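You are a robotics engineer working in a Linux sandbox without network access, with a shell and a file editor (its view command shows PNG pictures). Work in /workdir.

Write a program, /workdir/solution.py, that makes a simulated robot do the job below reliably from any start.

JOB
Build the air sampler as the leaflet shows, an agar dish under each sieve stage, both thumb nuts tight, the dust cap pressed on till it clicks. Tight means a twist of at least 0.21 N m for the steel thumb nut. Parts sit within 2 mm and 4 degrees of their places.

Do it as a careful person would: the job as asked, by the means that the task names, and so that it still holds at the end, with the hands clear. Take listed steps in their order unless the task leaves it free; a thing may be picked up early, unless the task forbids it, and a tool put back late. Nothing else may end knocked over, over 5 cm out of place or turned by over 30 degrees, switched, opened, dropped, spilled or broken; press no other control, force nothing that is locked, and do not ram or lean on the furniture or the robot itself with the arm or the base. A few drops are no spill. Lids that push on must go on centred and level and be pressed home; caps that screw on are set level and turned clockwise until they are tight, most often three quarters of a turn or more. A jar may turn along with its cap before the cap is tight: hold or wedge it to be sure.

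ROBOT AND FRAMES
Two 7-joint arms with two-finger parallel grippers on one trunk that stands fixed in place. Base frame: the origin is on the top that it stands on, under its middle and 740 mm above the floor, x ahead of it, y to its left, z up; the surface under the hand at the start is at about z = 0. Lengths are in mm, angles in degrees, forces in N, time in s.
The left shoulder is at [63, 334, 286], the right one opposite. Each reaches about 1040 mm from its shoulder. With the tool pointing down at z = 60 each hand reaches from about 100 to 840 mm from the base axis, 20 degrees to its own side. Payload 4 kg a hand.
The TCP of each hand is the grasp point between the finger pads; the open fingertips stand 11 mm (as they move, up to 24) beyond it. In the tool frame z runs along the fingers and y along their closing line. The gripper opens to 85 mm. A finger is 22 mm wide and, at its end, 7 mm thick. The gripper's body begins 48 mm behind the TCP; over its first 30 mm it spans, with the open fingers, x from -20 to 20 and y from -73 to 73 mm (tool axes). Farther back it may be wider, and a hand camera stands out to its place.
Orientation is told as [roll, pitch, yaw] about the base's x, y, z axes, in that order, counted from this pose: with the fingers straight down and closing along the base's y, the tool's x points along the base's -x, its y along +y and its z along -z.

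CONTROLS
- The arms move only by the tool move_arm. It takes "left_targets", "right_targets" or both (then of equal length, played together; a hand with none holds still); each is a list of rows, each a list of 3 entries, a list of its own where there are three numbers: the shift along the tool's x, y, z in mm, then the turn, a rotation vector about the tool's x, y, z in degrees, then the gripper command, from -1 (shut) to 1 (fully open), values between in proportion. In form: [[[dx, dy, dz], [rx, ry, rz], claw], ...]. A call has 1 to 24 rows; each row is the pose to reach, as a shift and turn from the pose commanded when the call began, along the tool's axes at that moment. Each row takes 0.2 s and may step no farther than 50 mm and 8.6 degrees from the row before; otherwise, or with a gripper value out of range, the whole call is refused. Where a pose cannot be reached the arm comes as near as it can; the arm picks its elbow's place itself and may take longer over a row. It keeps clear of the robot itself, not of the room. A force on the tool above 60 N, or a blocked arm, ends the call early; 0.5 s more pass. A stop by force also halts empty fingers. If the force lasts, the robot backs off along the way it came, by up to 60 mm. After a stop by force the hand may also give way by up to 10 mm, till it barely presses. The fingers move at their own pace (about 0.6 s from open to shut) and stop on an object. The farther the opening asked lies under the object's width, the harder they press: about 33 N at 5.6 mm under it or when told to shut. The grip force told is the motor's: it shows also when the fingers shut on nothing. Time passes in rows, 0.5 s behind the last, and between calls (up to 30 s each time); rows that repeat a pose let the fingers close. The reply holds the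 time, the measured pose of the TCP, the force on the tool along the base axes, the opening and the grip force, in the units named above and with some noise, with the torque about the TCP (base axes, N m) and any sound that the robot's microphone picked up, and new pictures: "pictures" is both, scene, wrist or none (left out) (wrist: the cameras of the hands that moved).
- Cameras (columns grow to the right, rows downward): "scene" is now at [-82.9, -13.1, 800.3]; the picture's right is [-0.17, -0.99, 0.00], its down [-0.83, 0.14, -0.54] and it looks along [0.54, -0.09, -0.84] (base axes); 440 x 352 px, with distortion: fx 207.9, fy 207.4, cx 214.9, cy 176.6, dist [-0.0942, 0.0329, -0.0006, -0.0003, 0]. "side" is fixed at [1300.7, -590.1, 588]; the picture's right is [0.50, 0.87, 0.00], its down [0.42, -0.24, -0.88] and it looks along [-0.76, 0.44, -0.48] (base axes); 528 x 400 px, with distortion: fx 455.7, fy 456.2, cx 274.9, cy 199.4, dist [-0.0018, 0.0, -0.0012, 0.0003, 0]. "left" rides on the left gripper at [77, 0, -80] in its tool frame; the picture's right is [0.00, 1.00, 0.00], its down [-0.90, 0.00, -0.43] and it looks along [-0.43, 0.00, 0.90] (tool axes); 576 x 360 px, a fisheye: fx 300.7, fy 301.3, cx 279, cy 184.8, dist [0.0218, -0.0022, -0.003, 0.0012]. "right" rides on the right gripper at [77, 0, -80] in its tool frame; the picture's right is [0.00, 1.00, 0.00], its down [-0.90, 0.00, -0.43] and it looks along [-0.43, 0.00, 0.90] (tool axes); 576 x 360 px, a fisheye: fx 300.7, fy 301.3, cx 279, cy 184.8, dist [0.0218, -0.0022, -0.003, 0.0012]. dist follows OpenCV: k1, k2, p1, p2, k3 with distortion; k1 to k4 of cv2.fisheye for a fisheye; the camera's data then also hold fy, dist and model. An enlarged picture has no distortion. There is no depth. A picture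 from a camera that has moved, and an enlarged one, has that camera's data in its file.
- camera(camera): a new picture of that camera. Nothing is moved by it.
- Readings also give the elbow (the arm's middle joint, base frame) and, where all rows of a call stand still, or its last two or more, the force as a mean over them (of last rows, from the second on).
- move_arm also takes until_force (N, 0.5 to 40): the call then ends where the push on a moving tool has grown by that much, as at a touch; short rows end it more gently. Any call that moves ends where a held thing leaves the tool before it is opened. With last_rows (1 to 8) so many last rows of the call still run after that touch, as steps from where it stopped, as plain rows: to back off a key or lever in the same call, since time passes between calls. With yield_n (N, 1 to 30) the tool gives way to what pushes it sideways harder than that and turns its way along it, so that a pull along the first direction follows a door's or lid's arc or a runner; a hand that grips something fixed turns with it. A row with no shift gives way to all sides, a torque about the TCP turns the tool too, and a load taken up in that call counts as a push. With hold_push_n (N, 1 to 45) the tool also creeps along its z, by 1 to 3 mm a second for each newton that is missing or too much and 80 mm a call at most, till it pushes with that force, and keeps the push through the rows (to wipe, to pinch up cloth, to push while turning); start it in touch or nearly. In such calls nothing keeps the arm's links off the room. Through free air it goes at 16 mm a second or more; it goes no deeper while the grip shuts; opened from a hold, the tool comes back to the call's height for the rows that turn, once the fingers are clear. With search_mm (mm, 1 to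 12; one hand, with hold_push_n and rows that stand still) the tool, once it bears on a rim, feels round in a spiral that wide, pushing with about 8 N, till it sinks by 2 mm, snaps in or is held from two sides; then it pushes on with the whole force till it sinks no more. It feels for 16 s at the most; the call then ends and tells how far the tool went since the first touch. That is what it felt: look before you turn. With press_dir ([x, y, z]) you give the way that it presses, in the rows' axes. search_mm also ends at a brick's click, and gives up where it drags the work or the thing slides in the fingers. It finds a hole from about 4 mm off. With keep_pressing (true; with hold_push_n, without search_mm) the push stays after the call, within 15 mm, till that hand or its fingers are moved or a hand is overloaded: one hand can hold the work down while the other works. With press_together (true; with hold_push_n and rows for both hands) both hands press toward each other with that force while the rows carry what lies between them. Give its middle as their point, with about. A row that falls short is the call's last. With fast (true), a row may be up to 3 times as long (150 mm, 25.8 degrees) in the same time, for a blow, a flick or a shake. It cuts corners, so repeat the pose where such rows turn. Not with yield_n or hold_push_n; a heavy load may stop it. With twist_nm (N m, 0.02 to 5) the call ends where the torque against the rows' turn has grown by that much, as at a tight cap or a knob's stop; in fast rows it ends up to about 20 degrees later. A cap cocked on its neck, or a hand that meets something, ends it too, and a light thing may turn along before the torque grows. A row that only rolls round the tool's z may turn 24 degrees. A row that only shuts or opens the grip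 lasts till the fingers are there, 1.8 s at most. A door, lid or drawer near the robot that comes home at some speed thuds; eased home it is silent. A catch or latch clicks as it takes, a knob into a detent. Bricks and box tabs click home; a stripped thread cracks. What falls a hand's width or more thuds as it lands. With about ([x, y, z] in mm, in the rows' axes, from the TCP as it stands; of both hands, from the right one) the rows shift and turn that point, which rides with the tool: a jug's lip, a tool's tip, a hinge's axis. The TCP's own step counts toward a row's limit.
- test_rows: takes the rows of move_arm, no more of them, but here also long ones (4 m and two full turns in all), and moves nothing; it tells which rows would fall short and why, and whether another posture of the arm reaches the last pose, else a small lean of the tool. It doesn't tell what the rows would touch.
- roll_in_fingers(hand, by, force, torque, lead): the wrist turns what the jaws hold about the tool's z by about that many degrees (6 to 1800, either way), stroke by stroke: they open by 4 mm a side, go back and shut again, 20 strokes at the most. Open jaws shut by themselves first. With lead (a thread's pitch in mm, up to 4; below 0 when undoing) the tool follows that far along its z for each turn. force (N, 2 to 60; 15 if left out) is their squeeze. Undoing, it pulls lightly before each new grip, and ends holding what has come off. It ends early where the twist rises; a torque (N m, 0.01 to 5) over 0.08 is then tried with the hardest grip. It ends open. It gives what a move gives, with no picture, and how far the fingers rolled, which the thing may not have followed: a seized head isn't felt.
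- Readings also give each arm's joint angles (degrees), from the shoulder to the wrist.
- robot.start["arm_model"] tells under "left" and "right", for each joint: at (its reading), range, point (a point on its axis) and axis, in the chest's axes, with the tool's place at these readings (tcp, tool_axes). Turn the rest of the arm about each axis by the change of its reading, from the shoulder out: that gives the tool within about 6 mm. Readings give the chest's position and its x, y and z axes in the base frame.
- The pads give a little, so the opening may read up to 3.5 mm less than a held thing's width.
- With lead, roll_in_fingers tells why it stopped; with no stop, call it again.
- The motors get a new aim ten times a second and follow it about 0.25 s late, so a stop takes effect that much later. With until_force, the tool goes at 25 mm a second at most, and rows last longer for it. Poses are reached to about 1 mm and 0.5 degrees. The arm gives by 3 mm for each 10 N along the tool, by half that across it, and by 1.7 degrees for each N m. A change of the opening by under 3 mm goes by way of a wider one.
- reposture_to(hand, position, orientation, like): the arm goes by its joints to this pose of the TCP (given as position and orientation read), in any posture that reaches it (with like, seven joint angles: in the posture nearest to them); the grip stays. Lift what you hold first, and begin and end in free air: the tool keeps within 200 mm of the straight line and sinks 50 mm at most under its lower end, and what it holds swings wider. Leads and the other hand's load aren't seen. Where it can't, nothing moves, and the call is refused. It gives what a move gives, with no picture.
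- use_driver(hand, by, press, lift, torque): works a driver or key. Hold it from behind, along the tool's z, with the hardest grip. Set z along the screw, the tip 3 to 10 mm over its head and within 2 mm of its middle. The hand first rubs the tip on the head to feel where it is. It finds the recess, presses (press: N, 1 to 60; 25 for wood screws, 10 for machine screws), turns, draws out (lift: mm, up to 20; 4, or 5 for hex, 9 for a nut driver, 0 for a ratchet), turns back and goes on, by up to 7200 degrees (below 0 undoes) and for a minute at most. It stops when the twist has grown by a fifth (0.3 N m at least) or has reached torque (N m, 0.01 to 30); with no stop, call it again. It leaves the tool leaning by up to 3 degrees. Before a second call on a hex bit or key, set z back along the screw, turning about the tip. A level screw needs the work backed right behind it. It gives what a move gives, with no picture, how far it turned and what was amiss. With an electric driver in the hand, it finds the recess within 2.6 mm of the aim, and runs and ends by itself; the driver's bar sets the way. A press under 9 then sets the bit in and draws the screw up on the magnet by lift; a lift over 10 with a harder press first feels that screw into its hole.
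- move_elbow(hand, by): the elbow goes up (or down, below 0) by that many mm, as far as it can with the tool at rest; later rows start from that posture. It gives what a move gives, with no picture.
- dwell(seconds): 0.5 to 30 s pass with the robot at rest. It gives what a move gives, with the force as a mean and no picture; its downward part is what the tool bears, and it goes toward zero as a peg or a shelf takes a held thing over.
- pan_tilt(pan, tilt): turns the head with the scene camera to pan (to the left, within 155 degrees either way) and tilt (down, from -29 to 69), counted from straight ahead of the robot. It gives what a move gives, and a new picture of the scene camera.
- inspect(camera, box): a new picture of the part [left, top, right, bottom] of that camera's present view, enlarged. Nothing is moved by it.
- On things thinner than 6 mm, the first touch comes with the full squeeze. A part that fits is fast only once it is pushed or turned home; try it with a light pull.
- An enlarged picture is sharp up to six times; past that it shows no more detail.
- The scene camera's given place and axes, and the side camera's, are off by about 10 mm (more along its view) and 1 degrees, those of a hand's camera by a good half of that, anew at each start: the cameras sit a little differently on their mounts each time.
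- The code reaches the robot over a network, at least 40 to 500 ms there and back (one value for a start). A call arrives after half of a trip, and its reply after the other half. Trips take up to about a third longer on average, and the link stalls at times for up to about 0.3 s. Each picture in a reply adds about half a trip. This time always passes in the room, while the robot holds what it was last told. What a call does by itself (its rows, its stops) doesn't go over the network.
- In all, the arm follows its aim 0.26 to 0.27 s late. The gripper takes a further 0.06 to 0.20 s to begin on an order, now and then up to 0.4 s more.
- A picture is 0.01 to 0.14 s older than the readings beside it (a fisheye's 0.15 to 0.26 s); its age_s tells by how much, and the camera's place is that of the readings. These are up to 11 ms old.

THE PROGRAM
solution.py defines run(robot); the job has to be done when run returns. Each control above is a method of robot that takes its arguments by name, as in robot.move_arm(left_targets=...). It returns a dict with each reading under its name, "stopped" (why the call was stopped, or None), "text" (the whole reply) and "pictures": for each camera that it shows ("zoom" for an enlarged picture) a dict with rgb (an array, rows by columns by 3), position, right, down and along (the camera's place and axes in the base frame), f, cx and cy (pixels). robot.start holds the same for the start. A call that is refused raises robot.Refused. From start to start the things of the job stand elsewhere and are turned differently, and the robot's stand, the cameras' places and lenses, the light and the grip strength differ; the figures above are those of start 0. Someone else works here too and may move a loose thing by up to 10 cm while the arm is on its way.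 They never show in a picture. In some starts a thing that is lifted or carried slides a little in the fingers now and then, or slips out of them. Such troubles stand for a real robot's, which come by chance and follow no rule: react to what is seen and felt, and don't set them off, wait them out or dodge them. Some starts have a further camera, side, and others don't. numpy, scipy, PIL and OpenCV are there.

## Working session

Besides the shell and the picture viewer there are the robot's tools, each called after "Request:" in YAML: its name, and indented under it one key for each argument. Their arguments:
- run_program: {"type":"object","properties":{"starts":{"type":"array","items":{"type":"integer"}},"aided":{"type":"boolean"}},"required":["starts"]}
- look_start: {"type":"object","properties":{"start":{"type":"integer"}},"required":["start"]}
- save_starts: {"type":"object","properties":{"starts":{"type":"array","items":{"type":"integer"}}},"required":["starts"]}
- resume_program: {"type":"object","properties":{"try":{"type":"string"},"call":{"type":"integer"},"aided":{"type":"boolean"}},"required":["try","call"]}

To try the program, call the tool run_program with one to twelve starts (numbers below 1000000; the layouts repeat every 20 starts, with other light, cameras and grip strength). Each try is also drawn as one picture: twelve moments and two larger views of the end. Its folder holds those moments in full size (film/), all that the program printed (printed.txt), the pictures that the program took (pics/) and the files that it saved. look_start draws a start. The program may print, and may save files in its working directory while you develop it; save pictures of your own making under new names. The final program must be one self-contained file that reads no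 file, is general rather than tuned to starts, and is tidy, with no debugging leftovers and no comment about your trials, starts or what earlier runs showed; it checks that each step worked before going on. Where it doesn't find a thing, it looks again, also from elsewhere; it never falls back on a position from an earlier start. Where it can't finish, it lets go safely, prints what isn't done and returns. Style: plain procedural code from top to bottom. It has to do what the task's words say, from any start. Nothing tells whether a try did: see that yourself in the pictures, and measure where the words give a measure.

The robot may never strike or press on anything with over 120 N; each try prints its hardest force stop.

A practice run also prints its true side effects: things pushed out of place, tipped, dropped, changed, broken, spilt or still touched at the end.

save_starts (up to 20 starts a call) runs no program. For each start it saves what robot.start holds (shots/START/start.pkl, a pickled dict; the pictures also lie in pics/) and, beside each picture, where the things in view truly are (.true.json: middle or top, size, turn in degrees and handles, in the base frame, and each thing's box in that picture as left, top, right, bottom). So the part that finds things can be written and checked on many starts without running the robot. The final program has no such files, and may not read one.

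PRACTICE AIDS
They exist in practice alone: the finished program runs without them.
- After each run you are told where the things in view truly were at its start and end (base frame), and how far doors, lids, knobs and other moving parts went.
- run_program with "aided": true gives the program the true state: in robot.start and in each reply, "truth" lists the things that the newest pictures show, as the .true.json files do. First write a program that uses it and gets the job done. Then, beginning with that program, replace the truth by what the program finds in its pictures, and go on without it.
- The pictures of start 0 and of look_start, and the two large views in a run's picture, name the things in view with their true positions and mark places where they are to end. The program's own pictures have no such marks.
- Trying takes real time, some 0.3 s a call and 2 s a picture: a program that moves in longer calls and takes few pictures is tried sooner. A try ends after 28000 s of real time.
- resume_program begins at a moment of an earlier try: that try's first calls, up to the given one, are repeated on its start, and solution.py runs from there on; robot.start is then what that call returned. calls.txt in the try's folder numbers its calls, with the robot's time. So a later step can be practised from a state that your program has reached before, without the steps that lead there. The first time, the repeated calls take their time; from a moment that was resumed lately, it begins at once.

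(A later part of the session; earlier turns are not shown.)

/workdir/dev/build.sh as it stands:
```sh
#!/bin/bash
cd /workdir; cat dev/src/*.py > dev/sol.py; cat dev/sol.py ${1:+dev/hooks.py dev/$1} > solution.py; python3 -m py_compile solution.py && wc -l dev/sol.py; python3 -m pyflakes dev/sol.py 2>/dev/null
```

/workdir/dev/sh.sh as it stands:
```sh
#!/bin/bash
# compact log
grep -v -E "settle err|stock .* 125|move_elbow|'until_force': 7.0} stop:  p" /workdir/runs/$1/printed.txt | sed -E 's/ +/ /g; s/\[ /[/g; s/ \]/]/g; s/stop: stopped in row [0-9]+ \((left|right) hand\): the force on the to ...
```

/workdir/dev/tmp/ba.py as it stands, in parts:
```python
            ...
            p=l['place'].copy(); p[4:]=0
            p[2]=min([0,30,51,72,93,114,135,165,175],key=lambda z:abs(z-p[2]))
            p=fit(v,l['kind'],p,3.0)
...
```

View /workdir/dev/a.png

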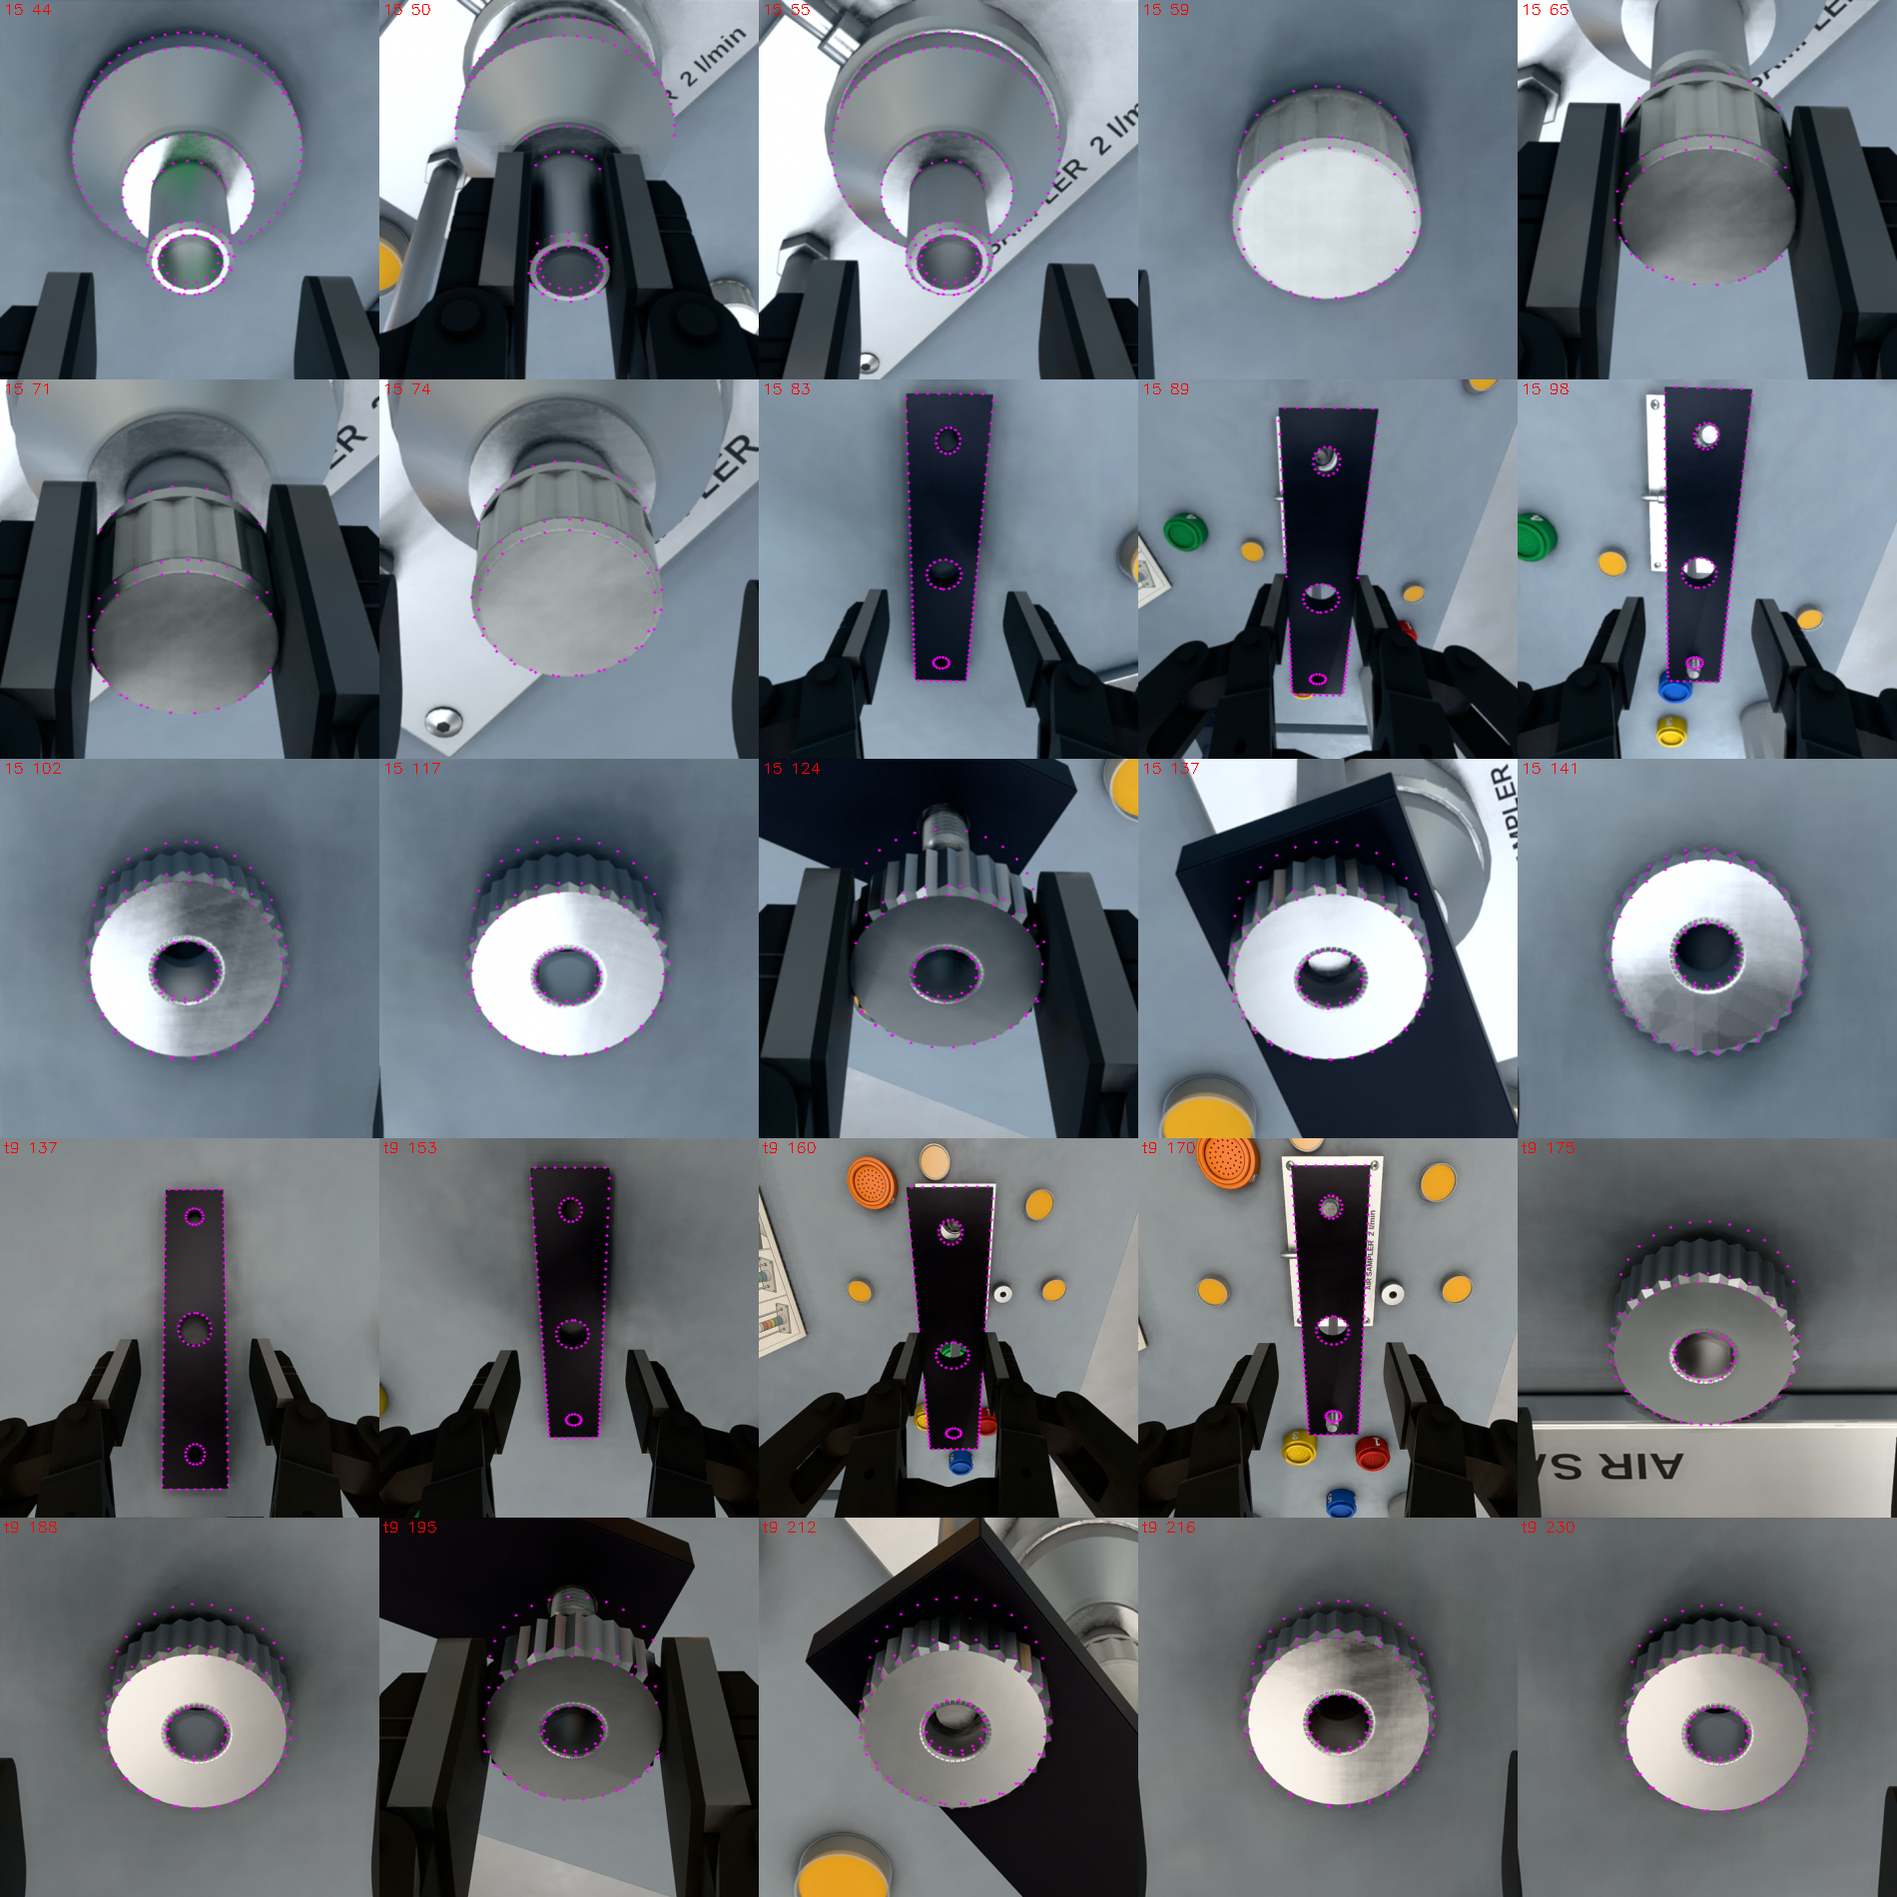

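```bash
cd /workdir; dev/sh.sh 014_start9 200 | sed -n '/calib2/,/prepared/p' | cut -c1-110; sed -i 's/    "nut": \[(4.25, 8, 0).*/    "nut": [(4.25, 8, 0), (4.25, 14.4, 1), (4.8, 15, 1), (13, 15, 1), (13.85, 14, 0), (13.85, 0, 0)],/' dev/src/10_head.py; dev/build.sh; sed -i 's/p\[2\]=min(\[0,30,51,72,93,114,135,165,175\]/p[2]=min([0,30,51,72,93,114,135,165] if l["kind"] not in("cap","nut") else [0,p[2]*(p[2]>20)+1e-6]/; s/if support(v,l\[.kind.\],p)>0.45:/if support(v,l["kind"],p)>0.4 and p[2] in(0,1e-6,30,51,72,93,114,135):/' dev/tmp/ba.py; python3 dev/tmp/ba.py 014_start15,014_start9,013_start0 seat,cone,nut,cap | cut -c1-330 | tail -9
```

```text
#27 t83 calib2 right 9 [2.26 1.4 -0.15 0.57 0.1 0.25 -0.25] [549.53 -184.4 0.01 0.08]
#29 t90 leaflet [636. 66. 0.]
#31 t94 stock right [680. -90.] 290 8 missing ['blue', 'cone', 'dish', 'green', 'nut', 'red', 'yellow']
#33 t101 stock right [360. -90.] 290 11 missing ['blue', 'cone', 'dish', 'nut']
#35 t109 stock right [680. -400.] 290 14 missing ['blue']
#37 t117 stock right [360. -400.] 290 14 missing ['blue']
#39 t127 stock right [980. -90.] 290 13 missing ['blue', 'cap']
#41 t134 stock right [980. -400.] 290 13 missing ['blue', 'cap']
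#44 t148 stock right [40. -90.] 290 14 missing ['cap']
#48 t163 stock right [40. -400.] 290 14 missing ['cap']
#59 t198 calib left 4 [-3.5 -7.34 -10.56 0.2 -0.21 0.36 -0.23] [549.71 -184.69 0.03 0.22]
#61 t205 stock left [680. 90.] 290 14 missing ['dish']
#63 t214 stock left [360. 90.] 290 14 missing ['dish']
#65 t224 stock left [980. 90.] 290 14 missing ['dish']
#68 t237 stock left [40. 90.] 290 14 missing ['dish']
#71 t250 stock left [680. 400.] 290 14 missing ['dish']
#73 t258 stock left [360. 400.] 290 14 missing ['dish']
#75 t268 stock left [980. 400.] 290 14 missing ['dish']
#78 t281 stock right [520. -240.] 290 14 missing ['dish']
#80 t290 stock right [520. 70.] 290 15 missing []
#80 t290 CHECKPOINT prepared
1407 dev/sol.py
2 224 [-0.06 -0.04] [('15', array([-4.76, -0.3 ,  9.2 , -0.57, -0.39, -0.78, -0.04]), array([ 450.23, -185.3 ,    0.1 ])), ('9', array([ 2.27,  1.41, -0.2 ,  0.57,  0.09,  0.25, -0.17]), array([ 549.53, -184.4 ,    0.07])), ('0', array([-6.34, -2.18,  7.15,  0.22, -0.43, -0.88, -0.01]), array([ 549.9 , -185.82,    0.16]))]
seat [(18.11, 30.04), (18.07, 33.93), (19.05, 34.97), (21.86, 34.98), (22.87, 33.97), (22.79, 30.06), (27.72, 30.25), (30.74, 26.92), (30.77, 8.01)]
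cone [(5.15, 40.0), (5.42, 54.91), (5.92, 55.96), (6.97, 55.96), (7.94, 54.93), (7.99, 29.98), (13.94, 30.01), (26.87, 11.93), (26.79, -0.04)]
nut [(4.25, 8.0), (4.4, 14.8), (5.01, 14.74), (12.96, 14.86), (13.85, 14.0), (13.85, 0.0)]
cap [(11.02, 15.96), (11.77, 14.78), (11.69, 0.22)]
seat [0.46 0.62 0.68 0.68 0.63 0.68 0.66 0.66 0.68] [-0.52  0.08  0.02  0.08  0.3   0.11 -0.3  -0.04 -0.17]
cone [0.66 0.68 0.65 0.65] [ 0.1  -0.07  0.04 -0.04]
nut [0.68 0.75 0.61 0.6  0.72 0.65 0.7 ] [-0.11  0.19  0.69  0.   -0.12 -0.49  0.03]
cap [0.73 0.67 0.67] [-0.08  0.27 -0.29]
```

```bash
cd /workdir; ls; ls dev dev/src; wc -l dev/src/*; cat dev/build.sh; cat dev/hooks.py; cat dev/sh.sh
```

```text
__pycache__
dev
pics
runs
shots
solution.py
start0
dev:
__pycache__
build.sh
e_det.py
e_leaf.py
fake.py
grip.py
hooks.py
lm.py
m_left.png
m_right.png
m_scene.png
m_side.png
meas.py
meas2.py
meas3.py
meas4.py
mm.py
mont.py
ov.py
rect.py
sh.sh
sol.py
src
t_1.py
t_2.py
t_3.py
t_4.py
t_survey.py
tmp
top.py
tr.py
x004.npy
x004b.npy
xlib.py

dev/src:
10_head.py
20_geom.py
30_move.py
40_see.py
50_stock.py
60_handle.py
90_run.py
   96 dev/src/10_head.py
  218 dev/src/20_geom.py
  229 dev/src/30_move.py
  357 dev/src/40_see.py
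  200 dev/src/50_stock.py
  278 dev/src/60_handle.py
   29 dev/src/90_run.py
 1407 total
#!/bin/bash
cd /workdir; cat dev/src/*.py > dev/sol.py; cat dev/sol.py ${1:+dev/hooks.py dev/$1} > solution.py; python3 -m py_compile solution.py && wc -l dev/sol.py; python3 -m pyflakes dev/sol.py 2>/dev/null


# ---- development hooks
import pickle,time,traceback,functools,os
np.set_printoptions(suppress=True,linewidth=220,precision=2)
LOG=[]; DEPTH=[0]
class Spy:
    def __init__(s,r): s.r=r; s.start=r.start; s.Refused=r.Refused; s.n=0; s.truth=[]
    def __getattr__(s,k):
        f=getattr(s.r,k)
        def g(**a):
            o=f(**a); s.n+=1
            if o.get('truth'): s.truth=o['truth']
            if k in('roll_in_fingers','move_elbow','dwell') or o.get('stopped') or any(x in a for x in('until_force','hold_push_n','twist_nm')) or 'sound' in o.get('text','').lower():
                h=a.get('hand') or ('left' if 'left_targets' in a else 'right')
                extra={x:y for x,y in o.items() if not x.startswith(('left','right','chest','head','stopped')) and x not in('pictures','text','truth','time_s','stopped')}
                print(f"   #{s.n} t{o.get('time_s')} {k}",{x:y for x,y in a.items() if 'targets' not in x},'stop:',(o.get('stopped') or '')[:75],'p',o.get(h+'_position'),'F',o.get(h+'_contact_force'),'T',o.get(h+'_torque'),'w',o.get(h+'_gripper_width'),extra or '')
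                if k=='roll_in_fingers': print('      TEXT',o['text'][:400].replace('\n',' | '))
            return o
        return g
def true_near(kind,p):
    T=[t for t in S.robot.truth if kind in t['name']]
    if not T: return None
    t=min(T,key=lambda t:np.linalg.norm(np.array(t['centre'])-p[:3])); return np.r_[np.array(t['centre'])-[0,0,KINDS[kind].height/2]-p[:3],wrap(2*(t['yaw']-p[3]))/2 if kind=='yoke' else 0]
def hook(name,after):
    f=globals()[name]
    @functools.wraps(f)
    def g(*a,**k):
        o=f(*a,**k); after(o,*a,**k); return o
    globals()[name]=g
def say(*a): print(f"#{S.robot.n} t{S.reading['time_s']:.0f}",*a)
def _zoom(o,hand,target,radius):
    o.n=S.robot.n; LAST[0]=o
    LOG.append(dict(n=o.n,view={k:(v.astype('u1') if k=='rgb' else v) for k,v in vars(o).items()},target=np.array(target),radius=radius,mount=S.mount[hand].copy(),base=None if S.base is None else S.base.copy(),why=traceback.extract_stack()[-3].name,truth=S.robot.truth))
LAST=[None]
hook('zoom',_zoom)
hook('find_leaflet',lambda o:say('leaflet',S.leaflet[[0,1,3]]))
hook('look_closer_at_leaflet',lambda o,h:say('leaflet',S.leaflet[[0,1,3]]))
hook('find_base',lambda o:say('base',S.base[:4]))
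hook('calibrate',lambda o,h:say('calib',h,len(S.calibration[h]),S.mount[h],S.base[:4]))
hook('calibrate_close_up',lambda o,h:say('calib2',h,len(S.calibration[h]),S.mount[h],S.base[:4]))
hook('take_stock',lambda o,h,c,r:say('stock',h,c[:2].round(),r,len(S.parts),'missing',missing() if r>130 else ''))
hook('approach',lambda o,p:say('APPROACH',p.name,o.hand,o.pose.round(),'open',round(o.opening),'skew',o.skew,'merit',round(o.merit,1)))
def _loc(o,h,p,r):
    LOG[-1].update(kind=p.kind,place=p.place.copy(),ok=o); say('locate',p.name,o,p.place[:4],'sup',round(support(LAST[0],p.kind,p.place),2),'true-',true_near(p.kind,p.place))
hook('locate',_loc)
def _load(o,h):
    hd=S.held[h]; pl=held_place(h); LOG[-1].update(kind=hd.part.kind,place=pl); say('load',hd.origin,'up',np.degrees(hd.axes[:2,2]),'sup',round(support(LAST[0],hd.part.kind,pl),2),'true-',true_near(hd.part.kind,pl))
hook('look_at_load',_load)
hook('pick_up',lambda o,p:say('picked',S.held[o].origin,'w',S.reading[o+'_gripper_width'],'f',S.reading[o+'_gripper_force']))
hook('settle',lambda o,h,p,*a:say('settle err',np.r_[(measured_pose(h)-p)[:3],wrap((measured_pose(h)-p)[3:])]))
hook('lower_onto',lambda o,h,seat,*a:say('lowered',o,'off',(held_place(h)[:3]-seat),'seat',seat))
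def checkpoint(tag):
    d={k:v for k,v in vars(S).items() if k!='robot'}
    d['calibration']={h:[] for h in d['calibration']}
    pickle.dump((d,S.robot.n),open(f'cp_{S.robot.n}.pkl','wb')); say('CHECKPOINT',tag)
def restore(robot,run,n):
    d,k=pickle.load(open(f'/workdir/runs/{run}/cp_{n}.pkl','rb')); vars(S).update(d); S.robot=Spy(robot); S.robot.n=k; note(robot.start)
def dump():
    pickle.dump(LOG,open('log.pkl','wb')); print('cpu',round(time.process_time()),' '*2000)
#!/bin/bash
# compact log
grep -v -E "settle err|stock .* 125|move_elbow|'until_force': 7.0} stop:  p" /workdir/runs/$1/printed.txt | sed -E 's/ +/ /g; s/\[ /[/g; s/ \]/]/g; s/stop: stopped in row [0-9]+ \((left|right) hand\): the force on the tool changed[^[]*p \[/STOP [/; s/move_arm //; s/until_force/uf/' | cut -c1-${2:-150}
```

```bash
cd /workdir/dev; cat src/10_head.py src/20_geom.py src/30_move.py
```

```text
"""Builds the air sampler: dishes and sieve stages, inlet cone, yoke, thumb nuts, dust cap.

Lengths are in mm and angles in degrees. A pose of a hand is [x, y, z, heading, lean]: the TCP,
the compass direction of the hand's camera, and how far the fingers lean out in that direction.
A place of a thing is [x, y, z, yaw, tip_x, tip_y]: the middle of its underside, its turn about
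the vertical, and how far it is tipped about the base's x and y.
"""
from types import SimpleNamespace

import cv2
import numpy as np
from scipy.optimize import least_squares
from scipy.spatial import Delaunay
from scipy.spatial.transform import Rotation

HANDS = ("left", "right")
SIDE = {"left": 1, "right": -1}
SHOULDER = {"left": np.array([60.0, 330.0, 286.0]), "right": np.array([60.0, -330.0, 286.0])}
UPPER_ARM, FOREARM, WRIST_TO_TCP = 420.8, 314.3, 309.4
TOOL_DOWN = np.diag([-1.0, 1.0, -1.0])
CAMERA_IN_TOOL = np.array([77.0, 0.0, -80.0])
CAMERA_PITCH = 25.5
LOOK_BACK = 115.0
UP = np.array([0.0, 0.0, 1.0, 0.0, 0.0])
ALONG_X, ALONG_Y, ALONG_Z, ABOUT_Z, ABOUT_X, ABOUT_Y = np.eye(6)

# The steps of the leaflet, from the base upward.
COLOURS = ("blue", "green", "yellow", "orange", "red")
STEPS = [name for colour in COLOURS for name in ("dish", colour)] + ["cone", "yoke", "nut", "nut", "cap"]

# The sampler's base: its plate, the seat of the first stage, and the two tie rods.
PLATE_HALF, PLATE_TOP = (95.0, 50.0), 8.0
SEAT_Z, SPIGOT, STAGE_PITCH = 30.0, 5.0, 21.0
ROD_OFFSET, COLLAR_Z, STUD_Z = 65.0, 165.0, 184.0

# Per kind of part: outer radius, height, width between the pads, height of the fingertips above
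# its underside when it is fitted, half of its straight length, and the least support that shows it.
KINDS = {
    "dish": SimpleNamespace(radius=17.5, height=13.0, width=35.0, grip=6.5, half_length=0.0, least=0.55),
    "stage": SimpleNamespace(radius=27.0, height=26.0, width=54.0, grip=4.0, half_length=0.0, least=0.42),
    "cone": SimpleNamespace(radius=27.0, height=56.0, width=16.0, grip=33.0, half_length=0.0, least=0.45),
    "yoke": SimpleNamespace(radius=17.0, height=10.0, width=34.0, grip=1.8, half_length=82.0, least=0.45),
    "nut": SimpleNamespace(radius=14.0, height=15.0, width=28.0, grip=3.0, half_length=0.0, least=0.55),
    "cap": SimpleNamespace(radius=12.0, height=16.0, width=23.5, grip=3.0, half_length=0.0, least=0.5),
}

# Round things in section, from the axis outward: each corner's radius, height, and how clearly it shows.
PROFILES = {
    "dish": [(15.8, 10, 0), (16.4, 9.2, 1), (16.47, 12.8, 1), (17.5, 12.8, 1), (17.47, 0.4, 1)],
    "stage": [(18.06, 21, 0.5), (18.06, 25, 1), (19, 26, 1), (21.8, 26, 1), (22.8, 25, 1), (22.8, 21, 0.5),
              (26.2, 21, 0), (26.7, 20.5, 1), (26.7, 0, 1)],
    "seat": [(18.06, 30, 0.5), (18.06, 33.9, 1), (19, 35, 1), (21.9, 35.1, 1), (22.9, 34.1, 1), (22.9, 30, 0.5),
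             (27.7, 30.2, 1), (30.8, 26.8, 1), (30.8, 8, 0.5)],
    "cone": [(5.15, 40, 0), (5.15, 55, 1), (5.85, 56, 1), (7.1, 56, 1), (7.9, 55, 1), (7.9, 30, 0.5), (14, 30, 1),
             (26.75, 11.7, 1), (26.7, 0, 1)],
    "cap": [(11, 16, 1), (11.9, 15, 1), (11.9, 0, 1)],
    "nut": [(4.25, 8, 0), (4.25, 14.4, 1), (4.8, 15, 1), (13, 15, 1), (13.85, 14, 0), (13.85, 0, 0)],
}
# Oblong things as half length, half width and height, and the circles by which round ones are sought.
OBLONGS = {"yoke": (82.0, 17.0, 10.0), "base": (94.45, 49.45, 7.0)}
TOP_RINGS = {
    "dish": [(16.5, 13.0), (17.5, 13.0)],
    "stage": [(18.1, 25.0), (19.0, 26.0), (21.8, 26.0), (22.8, 25.0), (26.5, 21.0)],
    "cone": [(14.0, 30.0), (5.5, 56.0), (7.5, 56.0)],
    "nut": [(13.2, 15.0), (4.5, 15.0)],
    "cap": [(11.4, 16.0)],
}

STAGE_HUES = {"blue": 215.0, "green": 140.0, "yellow": 52.0, "orange": 27.0, "red": 2.0}
# The coloured drawings on the leaflet: colour, and place along and up its leaning sheet.
LEAFLET_SPOTS = (("blue", -33, 228), ("green", 101, 228), ("yellow", -168, 139), ("orange", -33, 140), ("red", 102, 140))
LEAFLET_SLOPE = 63.0
BENCH_TINT = np.array([0.92, 1.0, 1.05])
FAINT_EDGE = 5.0
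EDGE_ERROR = 0.2
CLEAR_SUPPORT = 0.45

S = SimpleNamespace()


class Setback(Exception):
    """A step went wrong in a way that allows another attempt."""


class Blocked(Setback):
    """No clear way was found, and nothing has moved."""


class Moved(Setback):
    """A part is no longer where it was seen."""


class Lost(Setback):
    """The held part has left the fingers."""


# ---------------------------------------------------------------- geometry and arm model

def wrap(angle):
    return (np.asarray(angle) + 180.0) % 360.0 - 180.0


def compass(angle):
    """Level unit vectors in the given directions."""
    angle = np.radians(angle)
    return np.stack([np.cos(angle), np.sin(angle), np.zeros_like(angle)], -1)


def bearing(vector):
    return np.degrees(np.arctan2(vector[..., 1], vector[..., 0]))


def rotation(vector):
    return cv2.Rodrigues(np.radians(np.array(vector, float)))[0]


def turn_between(axes, other):
    """The rotation vector, along the first axes, that turns them into the other."""
    return Rotation.from_matrix(axes.T @ other).as_rotvec(degrees=True)


def place_at(x, y, z=0.0, yaw=0.0):
    return np.array([x, y, z, yaw, 0.0, 0.0])


def place_axes(place):
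    return rotation([place[4], place[5], 0.0]) @ rotation([0.0, 0.0, place[3]])


def tool_axes(pose):
    """The tool's x, y and z as columns, for one pose or for many."""
    out, lean = compass(pose[..., 3]), np.radians(pose[..., 4:5])
    x = out * np.cos(lean) + UP[:3] * np.sin(lean)
    z = out * np.sin(lean) - UP[:3] * np.cos(lean)
    return np.stack([x, np.cross(z, x), z], -1)


def fingertip(opening):
    """How far the fingertips stand beyond the TCP: they swing forward as they close."""
    return np.sqrt(57.5 ** 2 - (opening / 2 - 5.5) ** 2) - 33.0


def posture(hand, poses):
    """The elbow-up posture for each pose, and whether it keeps away from the arm's limits."""
    axes = tool_axes(poses)
    x, z = axes[..., 0], axes[..., 2]
    reach = poses[..., :3] - WRIST_TO_TCP * z - SHOULDER[hand]
    radius, span = np.hypot(reach[..., 0], reach[..., 1]), np.linalg.norm(reach, axis=-1)
    bend = np.arccos(np.clip((span ** 2 - UPPER_ARM ** 2 - FOREARM ** 2) / (2 * UPPER_ARM * FOREARM), -1, 1))
    lift = np.arctan2(radius, reach[..., 2]) - np.arctan2(FOREARM * np.sin(bend), UPPER_ARM + FOREARM * np.cos(bend))
    swing = bearing(reach)
    out, across = compass(swing), compass(swing + 90)
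    forearm = out * np.sin(lift + bend)[..., None] + UP[:3] * np.cos(lift + bend)[..., None]
    under = np.cross(across, forearm)
    z_under, z_across = (z * under).sum(-1), (z * across).sum(-1)
    sign = np.where(z_under < 0, -1.0, 1.0)
    roll = np.arctan2(sign * z_across, sign * z_under)
    flex = sign * np.degrees(np.arccos(np.clip((z * forearm).sum(-1), -1, 1)))
    hinge = across * np.cos(roll)[..., None] - under * np.sin(roll)[..., None]
    twist = np.degrees(np.arctan2((x * hinge).sum(-1), (x * np.cross(z, hinge)).sum(-1)))
    in_plane = np.abs(z_across) < 0.2
    turned = np.abs(np.where(in_plane, wrap(poses[..., 3] - swing), twist))
    slack = np.min([(radius - 90) / 20, (span - 250) / 8, (731 - span) / 4, (116 - np.abs(flex)) / 8,
                    (168 - turned) / 13, (160 - np.abs(swing)) / 10,
                    np.maximum((0.28 - np.abs(z_across)) / 0.1, z_under / 0.15)], axis=0)
    mirror = -SIDE[hand]
    joints = np.stack([mirror * swing, np.degrees(lift), 0 * swing, np.degrees(bend),
                       -mirror * np.degrees(roll), flex, mirror * twist], -1)
    elbow = SHOULDER[hand] + UPPER_ARM * (out * np.sin(lift)[..., None] + UP[:3] * np.cos(lift)[..., None])
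    return SimpleNamespace(good=slack > 1, passable=slack > 0, joints=joints, elbow=elbow,
                           wrist=reach + SHOULDER[hand], span=span, turned=turned)


def to_polar(hand, pose):
    """A pose as the wrist's radius and swing about the shoulder, height, relative heading and lean."""
    reach = pose[:3] - WRIST_TO_TCP * tool_axes(pose)[:, 2] - SHOULDER[hand]
    swing = bearing(reach)
    return np.array([np.hypot(reach[0], reach[1]), swing, pose[2], wrap(pose[3] - swing), pose[4]])


def from_polar(hand, polar):
    heading, lean = polar[..., 1] + polar[..., 3], polar[..., 4]
    flat = (SHOULDER[hand] + polar[..., :1] * compass(polar[..., 1])
            + WRIST_TO_TCP * np.sin(np.radians(lean))[..., None] * compass(heading))
    return np.stack([flat[..., 0], flat[..., 1], polar[..., 2], heading, lean], -1)


# ---------------------------------------------------------------- obstacles

def lattice(low, high, step=12.0):
    """Spheres of radius 0 that fill a box."""
    ticks = [np.linspace(a, b, int(np.ceil(abs(b - a) / step)) + 1) for a, b in zip(low, high)]
    return np.stack(np.meshgrid(*ticks, [0.0]), -1).reshape(-1, 4)


def hand_spheres(opening):
    """The hand as spheres [x, y, z, radius] in the tool frame."""
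    half, tip = opening / 2, fingertip(opening)
    finger = [lattice((-11, half, tip), (11, half + 7, tip)),
              lattice((-11, half, tip - 30), (11, half + 14, tip - 6))]
    for share in np.linspace(0, 1, 5):
        z, outer = (1 - share) * (tip - 39) - share * 92, (1 - share) * (half + 31) + share * 68
        finger += [lattice((-15, outer, z), (15, outer, z), 15), lattice((-20, outer - 30, z), (20, outer - 15, z), 20)]
    finger = np.vstack(finger)
    wrist = [[0, 0, -110, 40], [0, 0, -135, 41]] + [[0, 0, z, 48] for z in np.linspace(-170, -WRIST_TO_TCP, 5)]
    return np.vstack([finger, finger * [1, -1, 1, 1], wrist,
                      lattice((-20, -22, -48), (20, 22, -48), 15),
                      lattice((-54, -15, -120), (-34, 15, -80), 20),
                      lattice((60, -14, -120), (98, 14, -80), 20),
                      lattice((36, -46, -165), (78, 46, -143), 22)])


def load_spheres(held):
    """The held part's underside as spheres in the tool frame."""
    kind = KINDS[held.part.kind]
    if kind.half_length:
        rim = lattice((-kind.half_length, -kind.radius, 0), (kind.half_length, kind.radius, 0))[:, :3]
    else:
        rim = np.vstack([kind.radius * compass(np.arange(0, 360, 22.5)), [[0, 0, 0]]])
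    return np.c_[held.origin + rim @ held.axes.T, np.zeros(len(rim))]


def column(centre, radius, top, bottom=-50.0):
    """An upright obstacle: x, y, yaw, half length, half width, rounding, bottom, top."""
    return [centre[0], centre[1], 0.0, 0.0, 0.0, radius, bottom, top]


def block(centre, yaw, half_length, half_width, top, bottom=-50.0):
    return [centre[0], centre[1], yaw, half_length, half_width, 0.0, bottom, top]


def rod_places():
    return [S.base[:3] + sign * ROD_OFFSET * compass(S.base[3]) for sign in (1, -1)]


def part_obstacles(part):
    kind, place = KINDS[part.kind], part.place
    if kind.half_length:
        return [block(place, place[3], kind.half_length, kind.radius, place[2] + kind.height)]
    if part.kind == "cone":
        return [column(place, radius, place[2] + top) for radius, top in ((27, 20), (21, 30), (8, 56))]
    return [column(place, kind.radius, place[2] + kind.height)]


def leaflet_obstacles():
    back = compass(S.leaflet[3] + 90)
    return [block(S.leaflet[:3] + back * (depth + 200) / 2, S.leaflet[3], 225, (215 - depth) / 2, 2 * depth + 30)
            for depth in range(0, 135, 15)]


def outer_side_open(hand):
    """The leaflet has its back to the wall; the arm on that side must not swing outward."""
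    return S.leaflet is not None and SIDE[hand] * compass(S.leaflet[3] + 90)[1] < 0.5


def obstacles(hand, skip=()):
    """All that is known to stand in this hand's way, but for the parts to skip."""
    found = [column((0, 0), 54, 48), block((-27, 0), 0, 95, 28, 102), column((-85, 0), 80, 900, 720)]
    found += [column((-10 - 0.13 * (z - 50), 0), 28, z + 100, z) for z in range(100, 800, 100)]
    for other in HANDS:
        found += [column(SHOULDER[other], 49, 200), column(SHOULDER[other], 75, 345, 200)]
        if not outer_side_open(other):
            found.append(block((0, SIDE[other] * 900), 0, 2000, 495, 2000))
        if other != hand:
            pose, arm = S.aim[other], posture(other, S.aim[other])
            found.append(column(pose, 100, pose[2] + 350, pose[2] - 30))
            links = np.vstack([np.linspace(SHOULDER[other], arm.elbow, 6), np.linspace(arm.elbow, arm.wrist, 5)])
            found += [column(point, 65, point[2] + 65, point[2] - 65) for point in links]
    if S.leaflet is None:
        return np.array(found + [block((0, 0), 0, 2000, 2000, 280)])
    found += leaflet_obstacles()
    if S.base is None:
        return np.array(found + [block((0, 0), 0, 2000, 2000, STUD_Z + 20)])
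    found += [block(S.base, S.base[3], *PLATE_HALF, PLATE_TOP + 3), column(S.base, 32, SEAT_Z),
              column(S.base, 23, SEAT_Z + SPIGOT), block(S.base, S.base[3], 6, 56, 24)]
    for rod in rod_places():
        found += [column(rod, 8, COLLAR_Z), column(rod, 4, STUD_Z)]
    for part in S.parts:
        if not any(part is other for other in skip):
            found += part_obstacles(part)
    return np.array(found)


def distances(points, things):
    """Signed distances of points (rows) from obstacles (columns)."""
    things = things.astype(np.float32)
    points = points.astype(np.float32)
    cos, sin = np.cos(np.radians(things[:, 2])), np.sin(np.radians(things[:, 2]))
    dx, dy, z = points[:, :1] - things[:, 0], points[:, 1:2] - things[:, 1], points[:, 2:3]
    along = np.maximum(np.abs(dx * cos + dy * sin) - things[:, 3], 0)
    across = np.maximum(np.abs(dy * cos - dx * sin) - things[:, 4], 0)
    level = np.sqrt(along ** 2 + across ** 2) - things[:, 5]
    upright = np.maximum(z - things[:, 7], things[:, 6] - z)
    return np.maximum(level, upright)


def clearance(hand, poses, opening, things, held=None):
    """For each pose, the least gap (up to 40 mm) between the arm with its load and the obstacles."""
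    spheres = hand_spheres(opening)
    if held is not None:
        spheres = np.vstack([spheres, load_spheres(held)])
    arm = posture(hand, poses)
    shares = np.linspace(0.15, 0.75, 4)[:, None]
    radii = np.r_[spheres[:, 3], np.full(len(shares), 55.0)]
    behind_fingers = np.r_[spheres[:, 2] < -45, np.ones(len(shares), bool)]
    gaps = np.empty(len(poses))
    for i, (pose, axes) in enumerate(zip(poses, tool_axes(poses))):
        points = np.vstack([pose[:3] + spheres[:, :3] @ axes.T, arm.wrist[i] + shares * (arm.elbow[i] - arm.wrist[i])])
        near = things[distances(np.vstack([pose[:3] - 70 * axes[:, 2], arm.wrist[i], points[-2]]), things).min(0) < 175]
        gap = (distances(points, near) - radii[:, None]).min() if len(near) else 40.0
        gaps[i] = min(40.0, gap, (points[:, 2] - radii)[behind_fingers].min())
    return gaps


# ---------------------------------------------------------------- moving

def note(reply):
    S.reading.update({key: value for key, value in reply.items() if key != "pictures"})
    return reply


def measured(hand):
    """The TCP and the tool's axes as last read."""
    turn = Rotation.from_euler("xyz", S.reading[hand + "_orientation"], degrees=True)
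    return np.array(S.reading[hand + "_position"], float), turn.as_matrix() @ TOOL_DOWN


def measured_pose(hand):
    position, axes = measured(hand)
    heading = bearing(axes[:, 1]) + 90
    lean = np.degrees(np.arctan2(axes[:, 2] @ compass(heading), -axes[2, 2]))
    return np.r_[position, heading, lean]


def take_aim_from_reading(hand):
    """After a stop the commanded pose is unknown: the measured one stands in for it."""
    S.aim[hand], S.aim_axes[hand], S.rests[hand] = measured_pose(hand), measured(hand)[1], 1


def trim_aim(hand):
    """The arm comes to rest a little beside its commanded pose, so one reading only nudges the estimate of it."""
    S.rests[hand] = min(S.rests[hand] + 1, 5)
    position, axes = measured(hand)
    S.aim[hand][:3] += (position - S.aim[hand][:3]) / S.rests[hand]
    S.aim_axes[hand] = S.aim_axes[hand] @ rotation(turn_between(S.aim_axes[hand], axes) / S.rests[hand])


def check_hold(hand, reply):
    held = S.held[hand]
    if held is not None and reply[hand + "_gripper_width"] < KINDS[held.part.kind].width - 5:
        raise Lost(f"the {held.part.name} has slipped out of the fingers")


def follow(hand, poses, opening=None, **options):
    """Plays the poses as rows. Gives the last reply; a stop leaves the remaining rows out."""
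    if opening is not None:
        S.opening[hand] = float(np.clip(opening, 0, 85))
    poses, claw = list(poses), S.opening[hand] / 42.5 - 1
    while True:
        rows, origin, axes = [], S.aim[hand][:3], S.aim_axes[hand]
        while poses and len(rows) < 24:
            turn = turn_between(axes, tool_axes(poses[0]))
            if np.linalg.norm(turn) > 160:
                break
            S.aim[hand] = np.array(poses.pop(0))
            rows.append([(axes.T @ (S.aim[hand][:3] - origin)).tolist(), turn.tolist(), claw])
        S.aim_axes[hand] = tool_axes(S.aim[hand])
        reply = note(S.robot.move_arm(**{hand + "_targets": rows}, **options))
        if reply["stopped"]:
            take_aim_from_reading(hand)
        check_hold(hand, reply)
        if reply["stopped"] or not poses:
            return reply


def paced(curve, speed=45.0):
    """Rows along a finely sampled curve of poses, easing in and out."""
    steps = np.diff(curve, axis=0)
    effort = np.maximum(np.linalg.norm(steps[:, :3], axis=1) / speed, np.hypot(steps[:, 3], steps[:, 4]) / 7.8)
    length = np.r_[0, np.cumsum(effort + 1e-9)]
    pace = np.ones(int(np.ceil(length[-1])) + 1)
    pace[[0, -1]] = 0.5
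    marks = np.cumsum(pace) / pace.sum() * length[-1]
    return np.stack([np.interp(marks, length, values) for values in curve.T], -1)


def line(start, end, speed=45.0):
    end = np.r_[end[:3], start[3] + wrap(end[3] - start[3]), end[4]]
    return paced(np.linspace(start, end, 2), speed)


def sweep(hand, poses, opening=None):
    """Plays poses that are expected to touch nothing, and comes to rest."""
    reply = follow(hand, list(poses) + [poses[-1]], opening)
    if reply["stopped"]:
        raise Setback(f"the {hand} arm was stopped: {reply['stopped']}")
    if np.linalg.norm(measured(hand)[0] - poses[-1][:3]) > 6:
        take_aim_from_reading(hand)
        raise Setback(f"the {hand} hand fell short of its goal")
    trim_aim(hand)


def glide(hand, pose, opening=None, speed=45.0):
    sweep(hand, line(S.aim[hand], pose, speed), opening)


def settle(hand, pose, within=0.5):
    """Goes to a pose exactly. The joints stick, and a dwindling circle round the pose frees them."""
    glide(hand, pose, speed=10.0)
    circle = np.c_[np.linspace(2.2, 0, 13)[:, None] * compass(np.arange(13) * 90.0), np.zeros((13, 2))]
    for _ in range(4):
        if np.linalg.norm(measured(hand)[0][:2] - pose[:2]) < within:
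            break
        sweep(hand, pose + circle)


def feel_along(hand, pose, force, speed=5.0):
    """Straight to a pose, ending early at a touch. Tells whether it touched."""
    return bool(follow(hand, line(S.aim[hand], pose, speed), until_force=force)["stopped"])


def set_fingers(hand, opening):
    return follow(hand, [S.aim[hand]] * 3, opening)


def routes(hand, goal):
    """Ways to the goal that rise, swing about the shoulder and sink; the short, low ones first."""
    start, end = to_polar(hand, S.aim[hand]), to_polar(hand, goal)
    floor = max(start[2], end[2])
    heights = [floor] + [z for z in (110, 150, 200, 240, 280, 330, 390) if z > floor + 15]
    options = []
    for height in heights:
        first, last = np.r_[start[:2], height, start[3:]], np.r_[end[:2], height, end[3:]]
        vias = [[], [np.r_[first[:3], last[3:]]], [np.r_[last[:3], first[3:]]],
                [np.r_[first[:3], 0, first[4]], np.r_[last[:3], 0, last[4]]]]
        for radius in (170, 270, 420, 560):
            vias.append([np.r_[radius, (first[1:] + last[1:]) / 2]])
            for heading in (first[3], last[3], 0.0):
                vias.append([np.r_[radius, first[1:3], heading, first[4]], np.r_[radius, last[1:3], heading, last[4]]])
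        for via in vias:
            corners = [start, first, *via, last, end]
            legs = [paced(from_polar(hand, np.linspace(a, b, 16)))
                    for a, b in zip(corners, corners[1:]) if np.abs(a - b).max() > 1e-6]
            path = np.vstack(legs + [goal])
            options.append((len(path) + 0.04 * height, path))
    return [path for _, path in sorted(options, key=lambda option: option[0])]


def plan_route(hand, goal, opening, skip=()):
    things, held = obstacles(hand, skip), S.held[hand]
    ends = np.array([S.aim[hand], goal])
    end_gaps = clearance(hand, ends, opening, things, held)
    for path in routes(hand, goal):
        from_ends = np.linalg.norm(path[:, None, :2] - ends[:, :2], axis=2)
        turned = np.abs(wrap(path[:, None, 3] - ends[:, 3]))
        wanted = np.minimum(22.0, (end_gaps - 3 + 0.1 * from_ends + 0.2 * turned).min(1))
        if not (posture(hand, path).passable | (from_ends[:, 0] + turned[:, 0] < 20)).all():
            continue
        between = (path[1:] + path[:-1]) / 2
        between[:, 3] = path[:-1, 3] + wrap(np.diff(path[:, 3])) / 2
        checks = [(path[::3], wanted[::3]), (path, wanted), (between, np.minimum(wanted[1:], wanted[:-1]))]
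        if all((clearance(hand, poses, opening, things, held) >= least).all() for poses, least in checks):
            return path
    return None


def reposture(hand, pose):
    """Goes to a pose by the joints, with the elbow up."""
    orientation = Rotation.from_matrix(tool_axes(pose) @ TOOL_DOWN).as_euler("xyz", degrees=True)
    reply = note(S.robot.reposture_to(hand=hand, position=pose[:3].tolist(), orientation=orientation.tolist(),
                                      like=posture(hand, pose).joints.tolist()))
    S.aim[hand], S.aim_axes[hand], S.rests[hand] = np.array(pose), tool_axes(pose), 5
    if reply["stopped"]:
        take_aim_from_reading(hand)
        raise Setback(f"the {hand} arm was stopped: {reply['stopped']}")


def raise_elbow(hand):
    """The arm lets its elbow drift sideways; the planning counts on it being up."""
    wanted = posture(hand, S.aim[hand]).elbow
    if np.linalg.norm(wanted - S.reading[hand + "_elbow"]) > 110:
        note(S.robot.move_elbow(hand=hand, by=float(max(wanted[2] - S.reading[hand + "_elbow"][2], 10.0))))


def travel(hand, goal, opening=None, skip=()):
    """Takes the hand to a pose round all that is known to be in the way."""
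    if opening is None:
        opening = S.opening[hand]
    held = S.held[hand]
    width = KINDS[held.part.kind].width if held else max(opening, S.opening[hand])
    path = plan_route(hand, goal, width, skip)
    if path is None:
        raise Blocked(f"no clear way for the {hand} hand")
    sweep(hand, path, opening)
    raise_elbow(hand)


def rest_pose(hand):
    swing = SIDE[hand] * (50.0 if outer_side_open(hand) else -14.0)
    return from_polar(hand, np.array([290.0, swing, 420.0, 0.0, 0.0]))


def park(hand):
    if np.linalg.norm(S.aim[hand][:3] - rest_pose(hand)[:3]) > 5:
        travel(hand, rest_pose(hand))


def viewpoints(hand, target, ranges, leans=(-15, 0, 12, 25, 40, 55)):
    """Poses that have the target near the middle of the hand camera's picture."""
    grid = np.stack(np.meshgrid(np.arange(0.0, 360, 15), leans, ranges), -1).reshape(-1, 3)
    poses = np.c_[np.zeros((len(grid), 3)), grid[:, :2]]
    slant = np.radians(grid[:, 1:2] - CAMERA_PITCH + 4)
    sight = compass(grid[:, 0]) * np.sin(slant) - UP[:3] * np.cos(slant)
    poses[:, :3] = target[:3] - grid[:, 2:] * sight - tool_axes(poses) @ CAMERA_IN_TOOL
    arm = posture(hand, poses)
    keep = arm.good & (arm.turned < 135) & (np.abs(arm.joints[:, 5]) < 100)
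    return poses[keep], np.degrees(np.abs(slant[keep, 0])), grid[keep, 2]


def go_and_view(hand, target, ranges, wish=None):
    """Moves to a clear viewpoint of the target, steep and near by unless a wish says otherwise."""
    poses, slants, spans = viewpoints(hand, target, ranges)
    if not len(poses):
        return False
    here = to_polar(hand, S.aim[hand])
    turns = np.array([abs(to_polar(hand, pose)[3] - here[3]) for pose in poses])
    costs = slants + 0.08 * spans + 0.1 * turns + 0.03 * np.linalg.norm(poses[:, :3] - S.aim[hand][:3], axis=1)
    if wish is not None:
        costs = wish(poses, spans)
    things, tries = obstacles(hand), 0
    for pose in poses[np.argsort(costs)]:
        if clearance(hand, pose[None], 85.0, things)[0] < 24:
            continue
        try:
            travel(hand, pose, 85.0)
            return True
        except Setback:
            tries += 1
            if tries == 4:
                break
    return False
```

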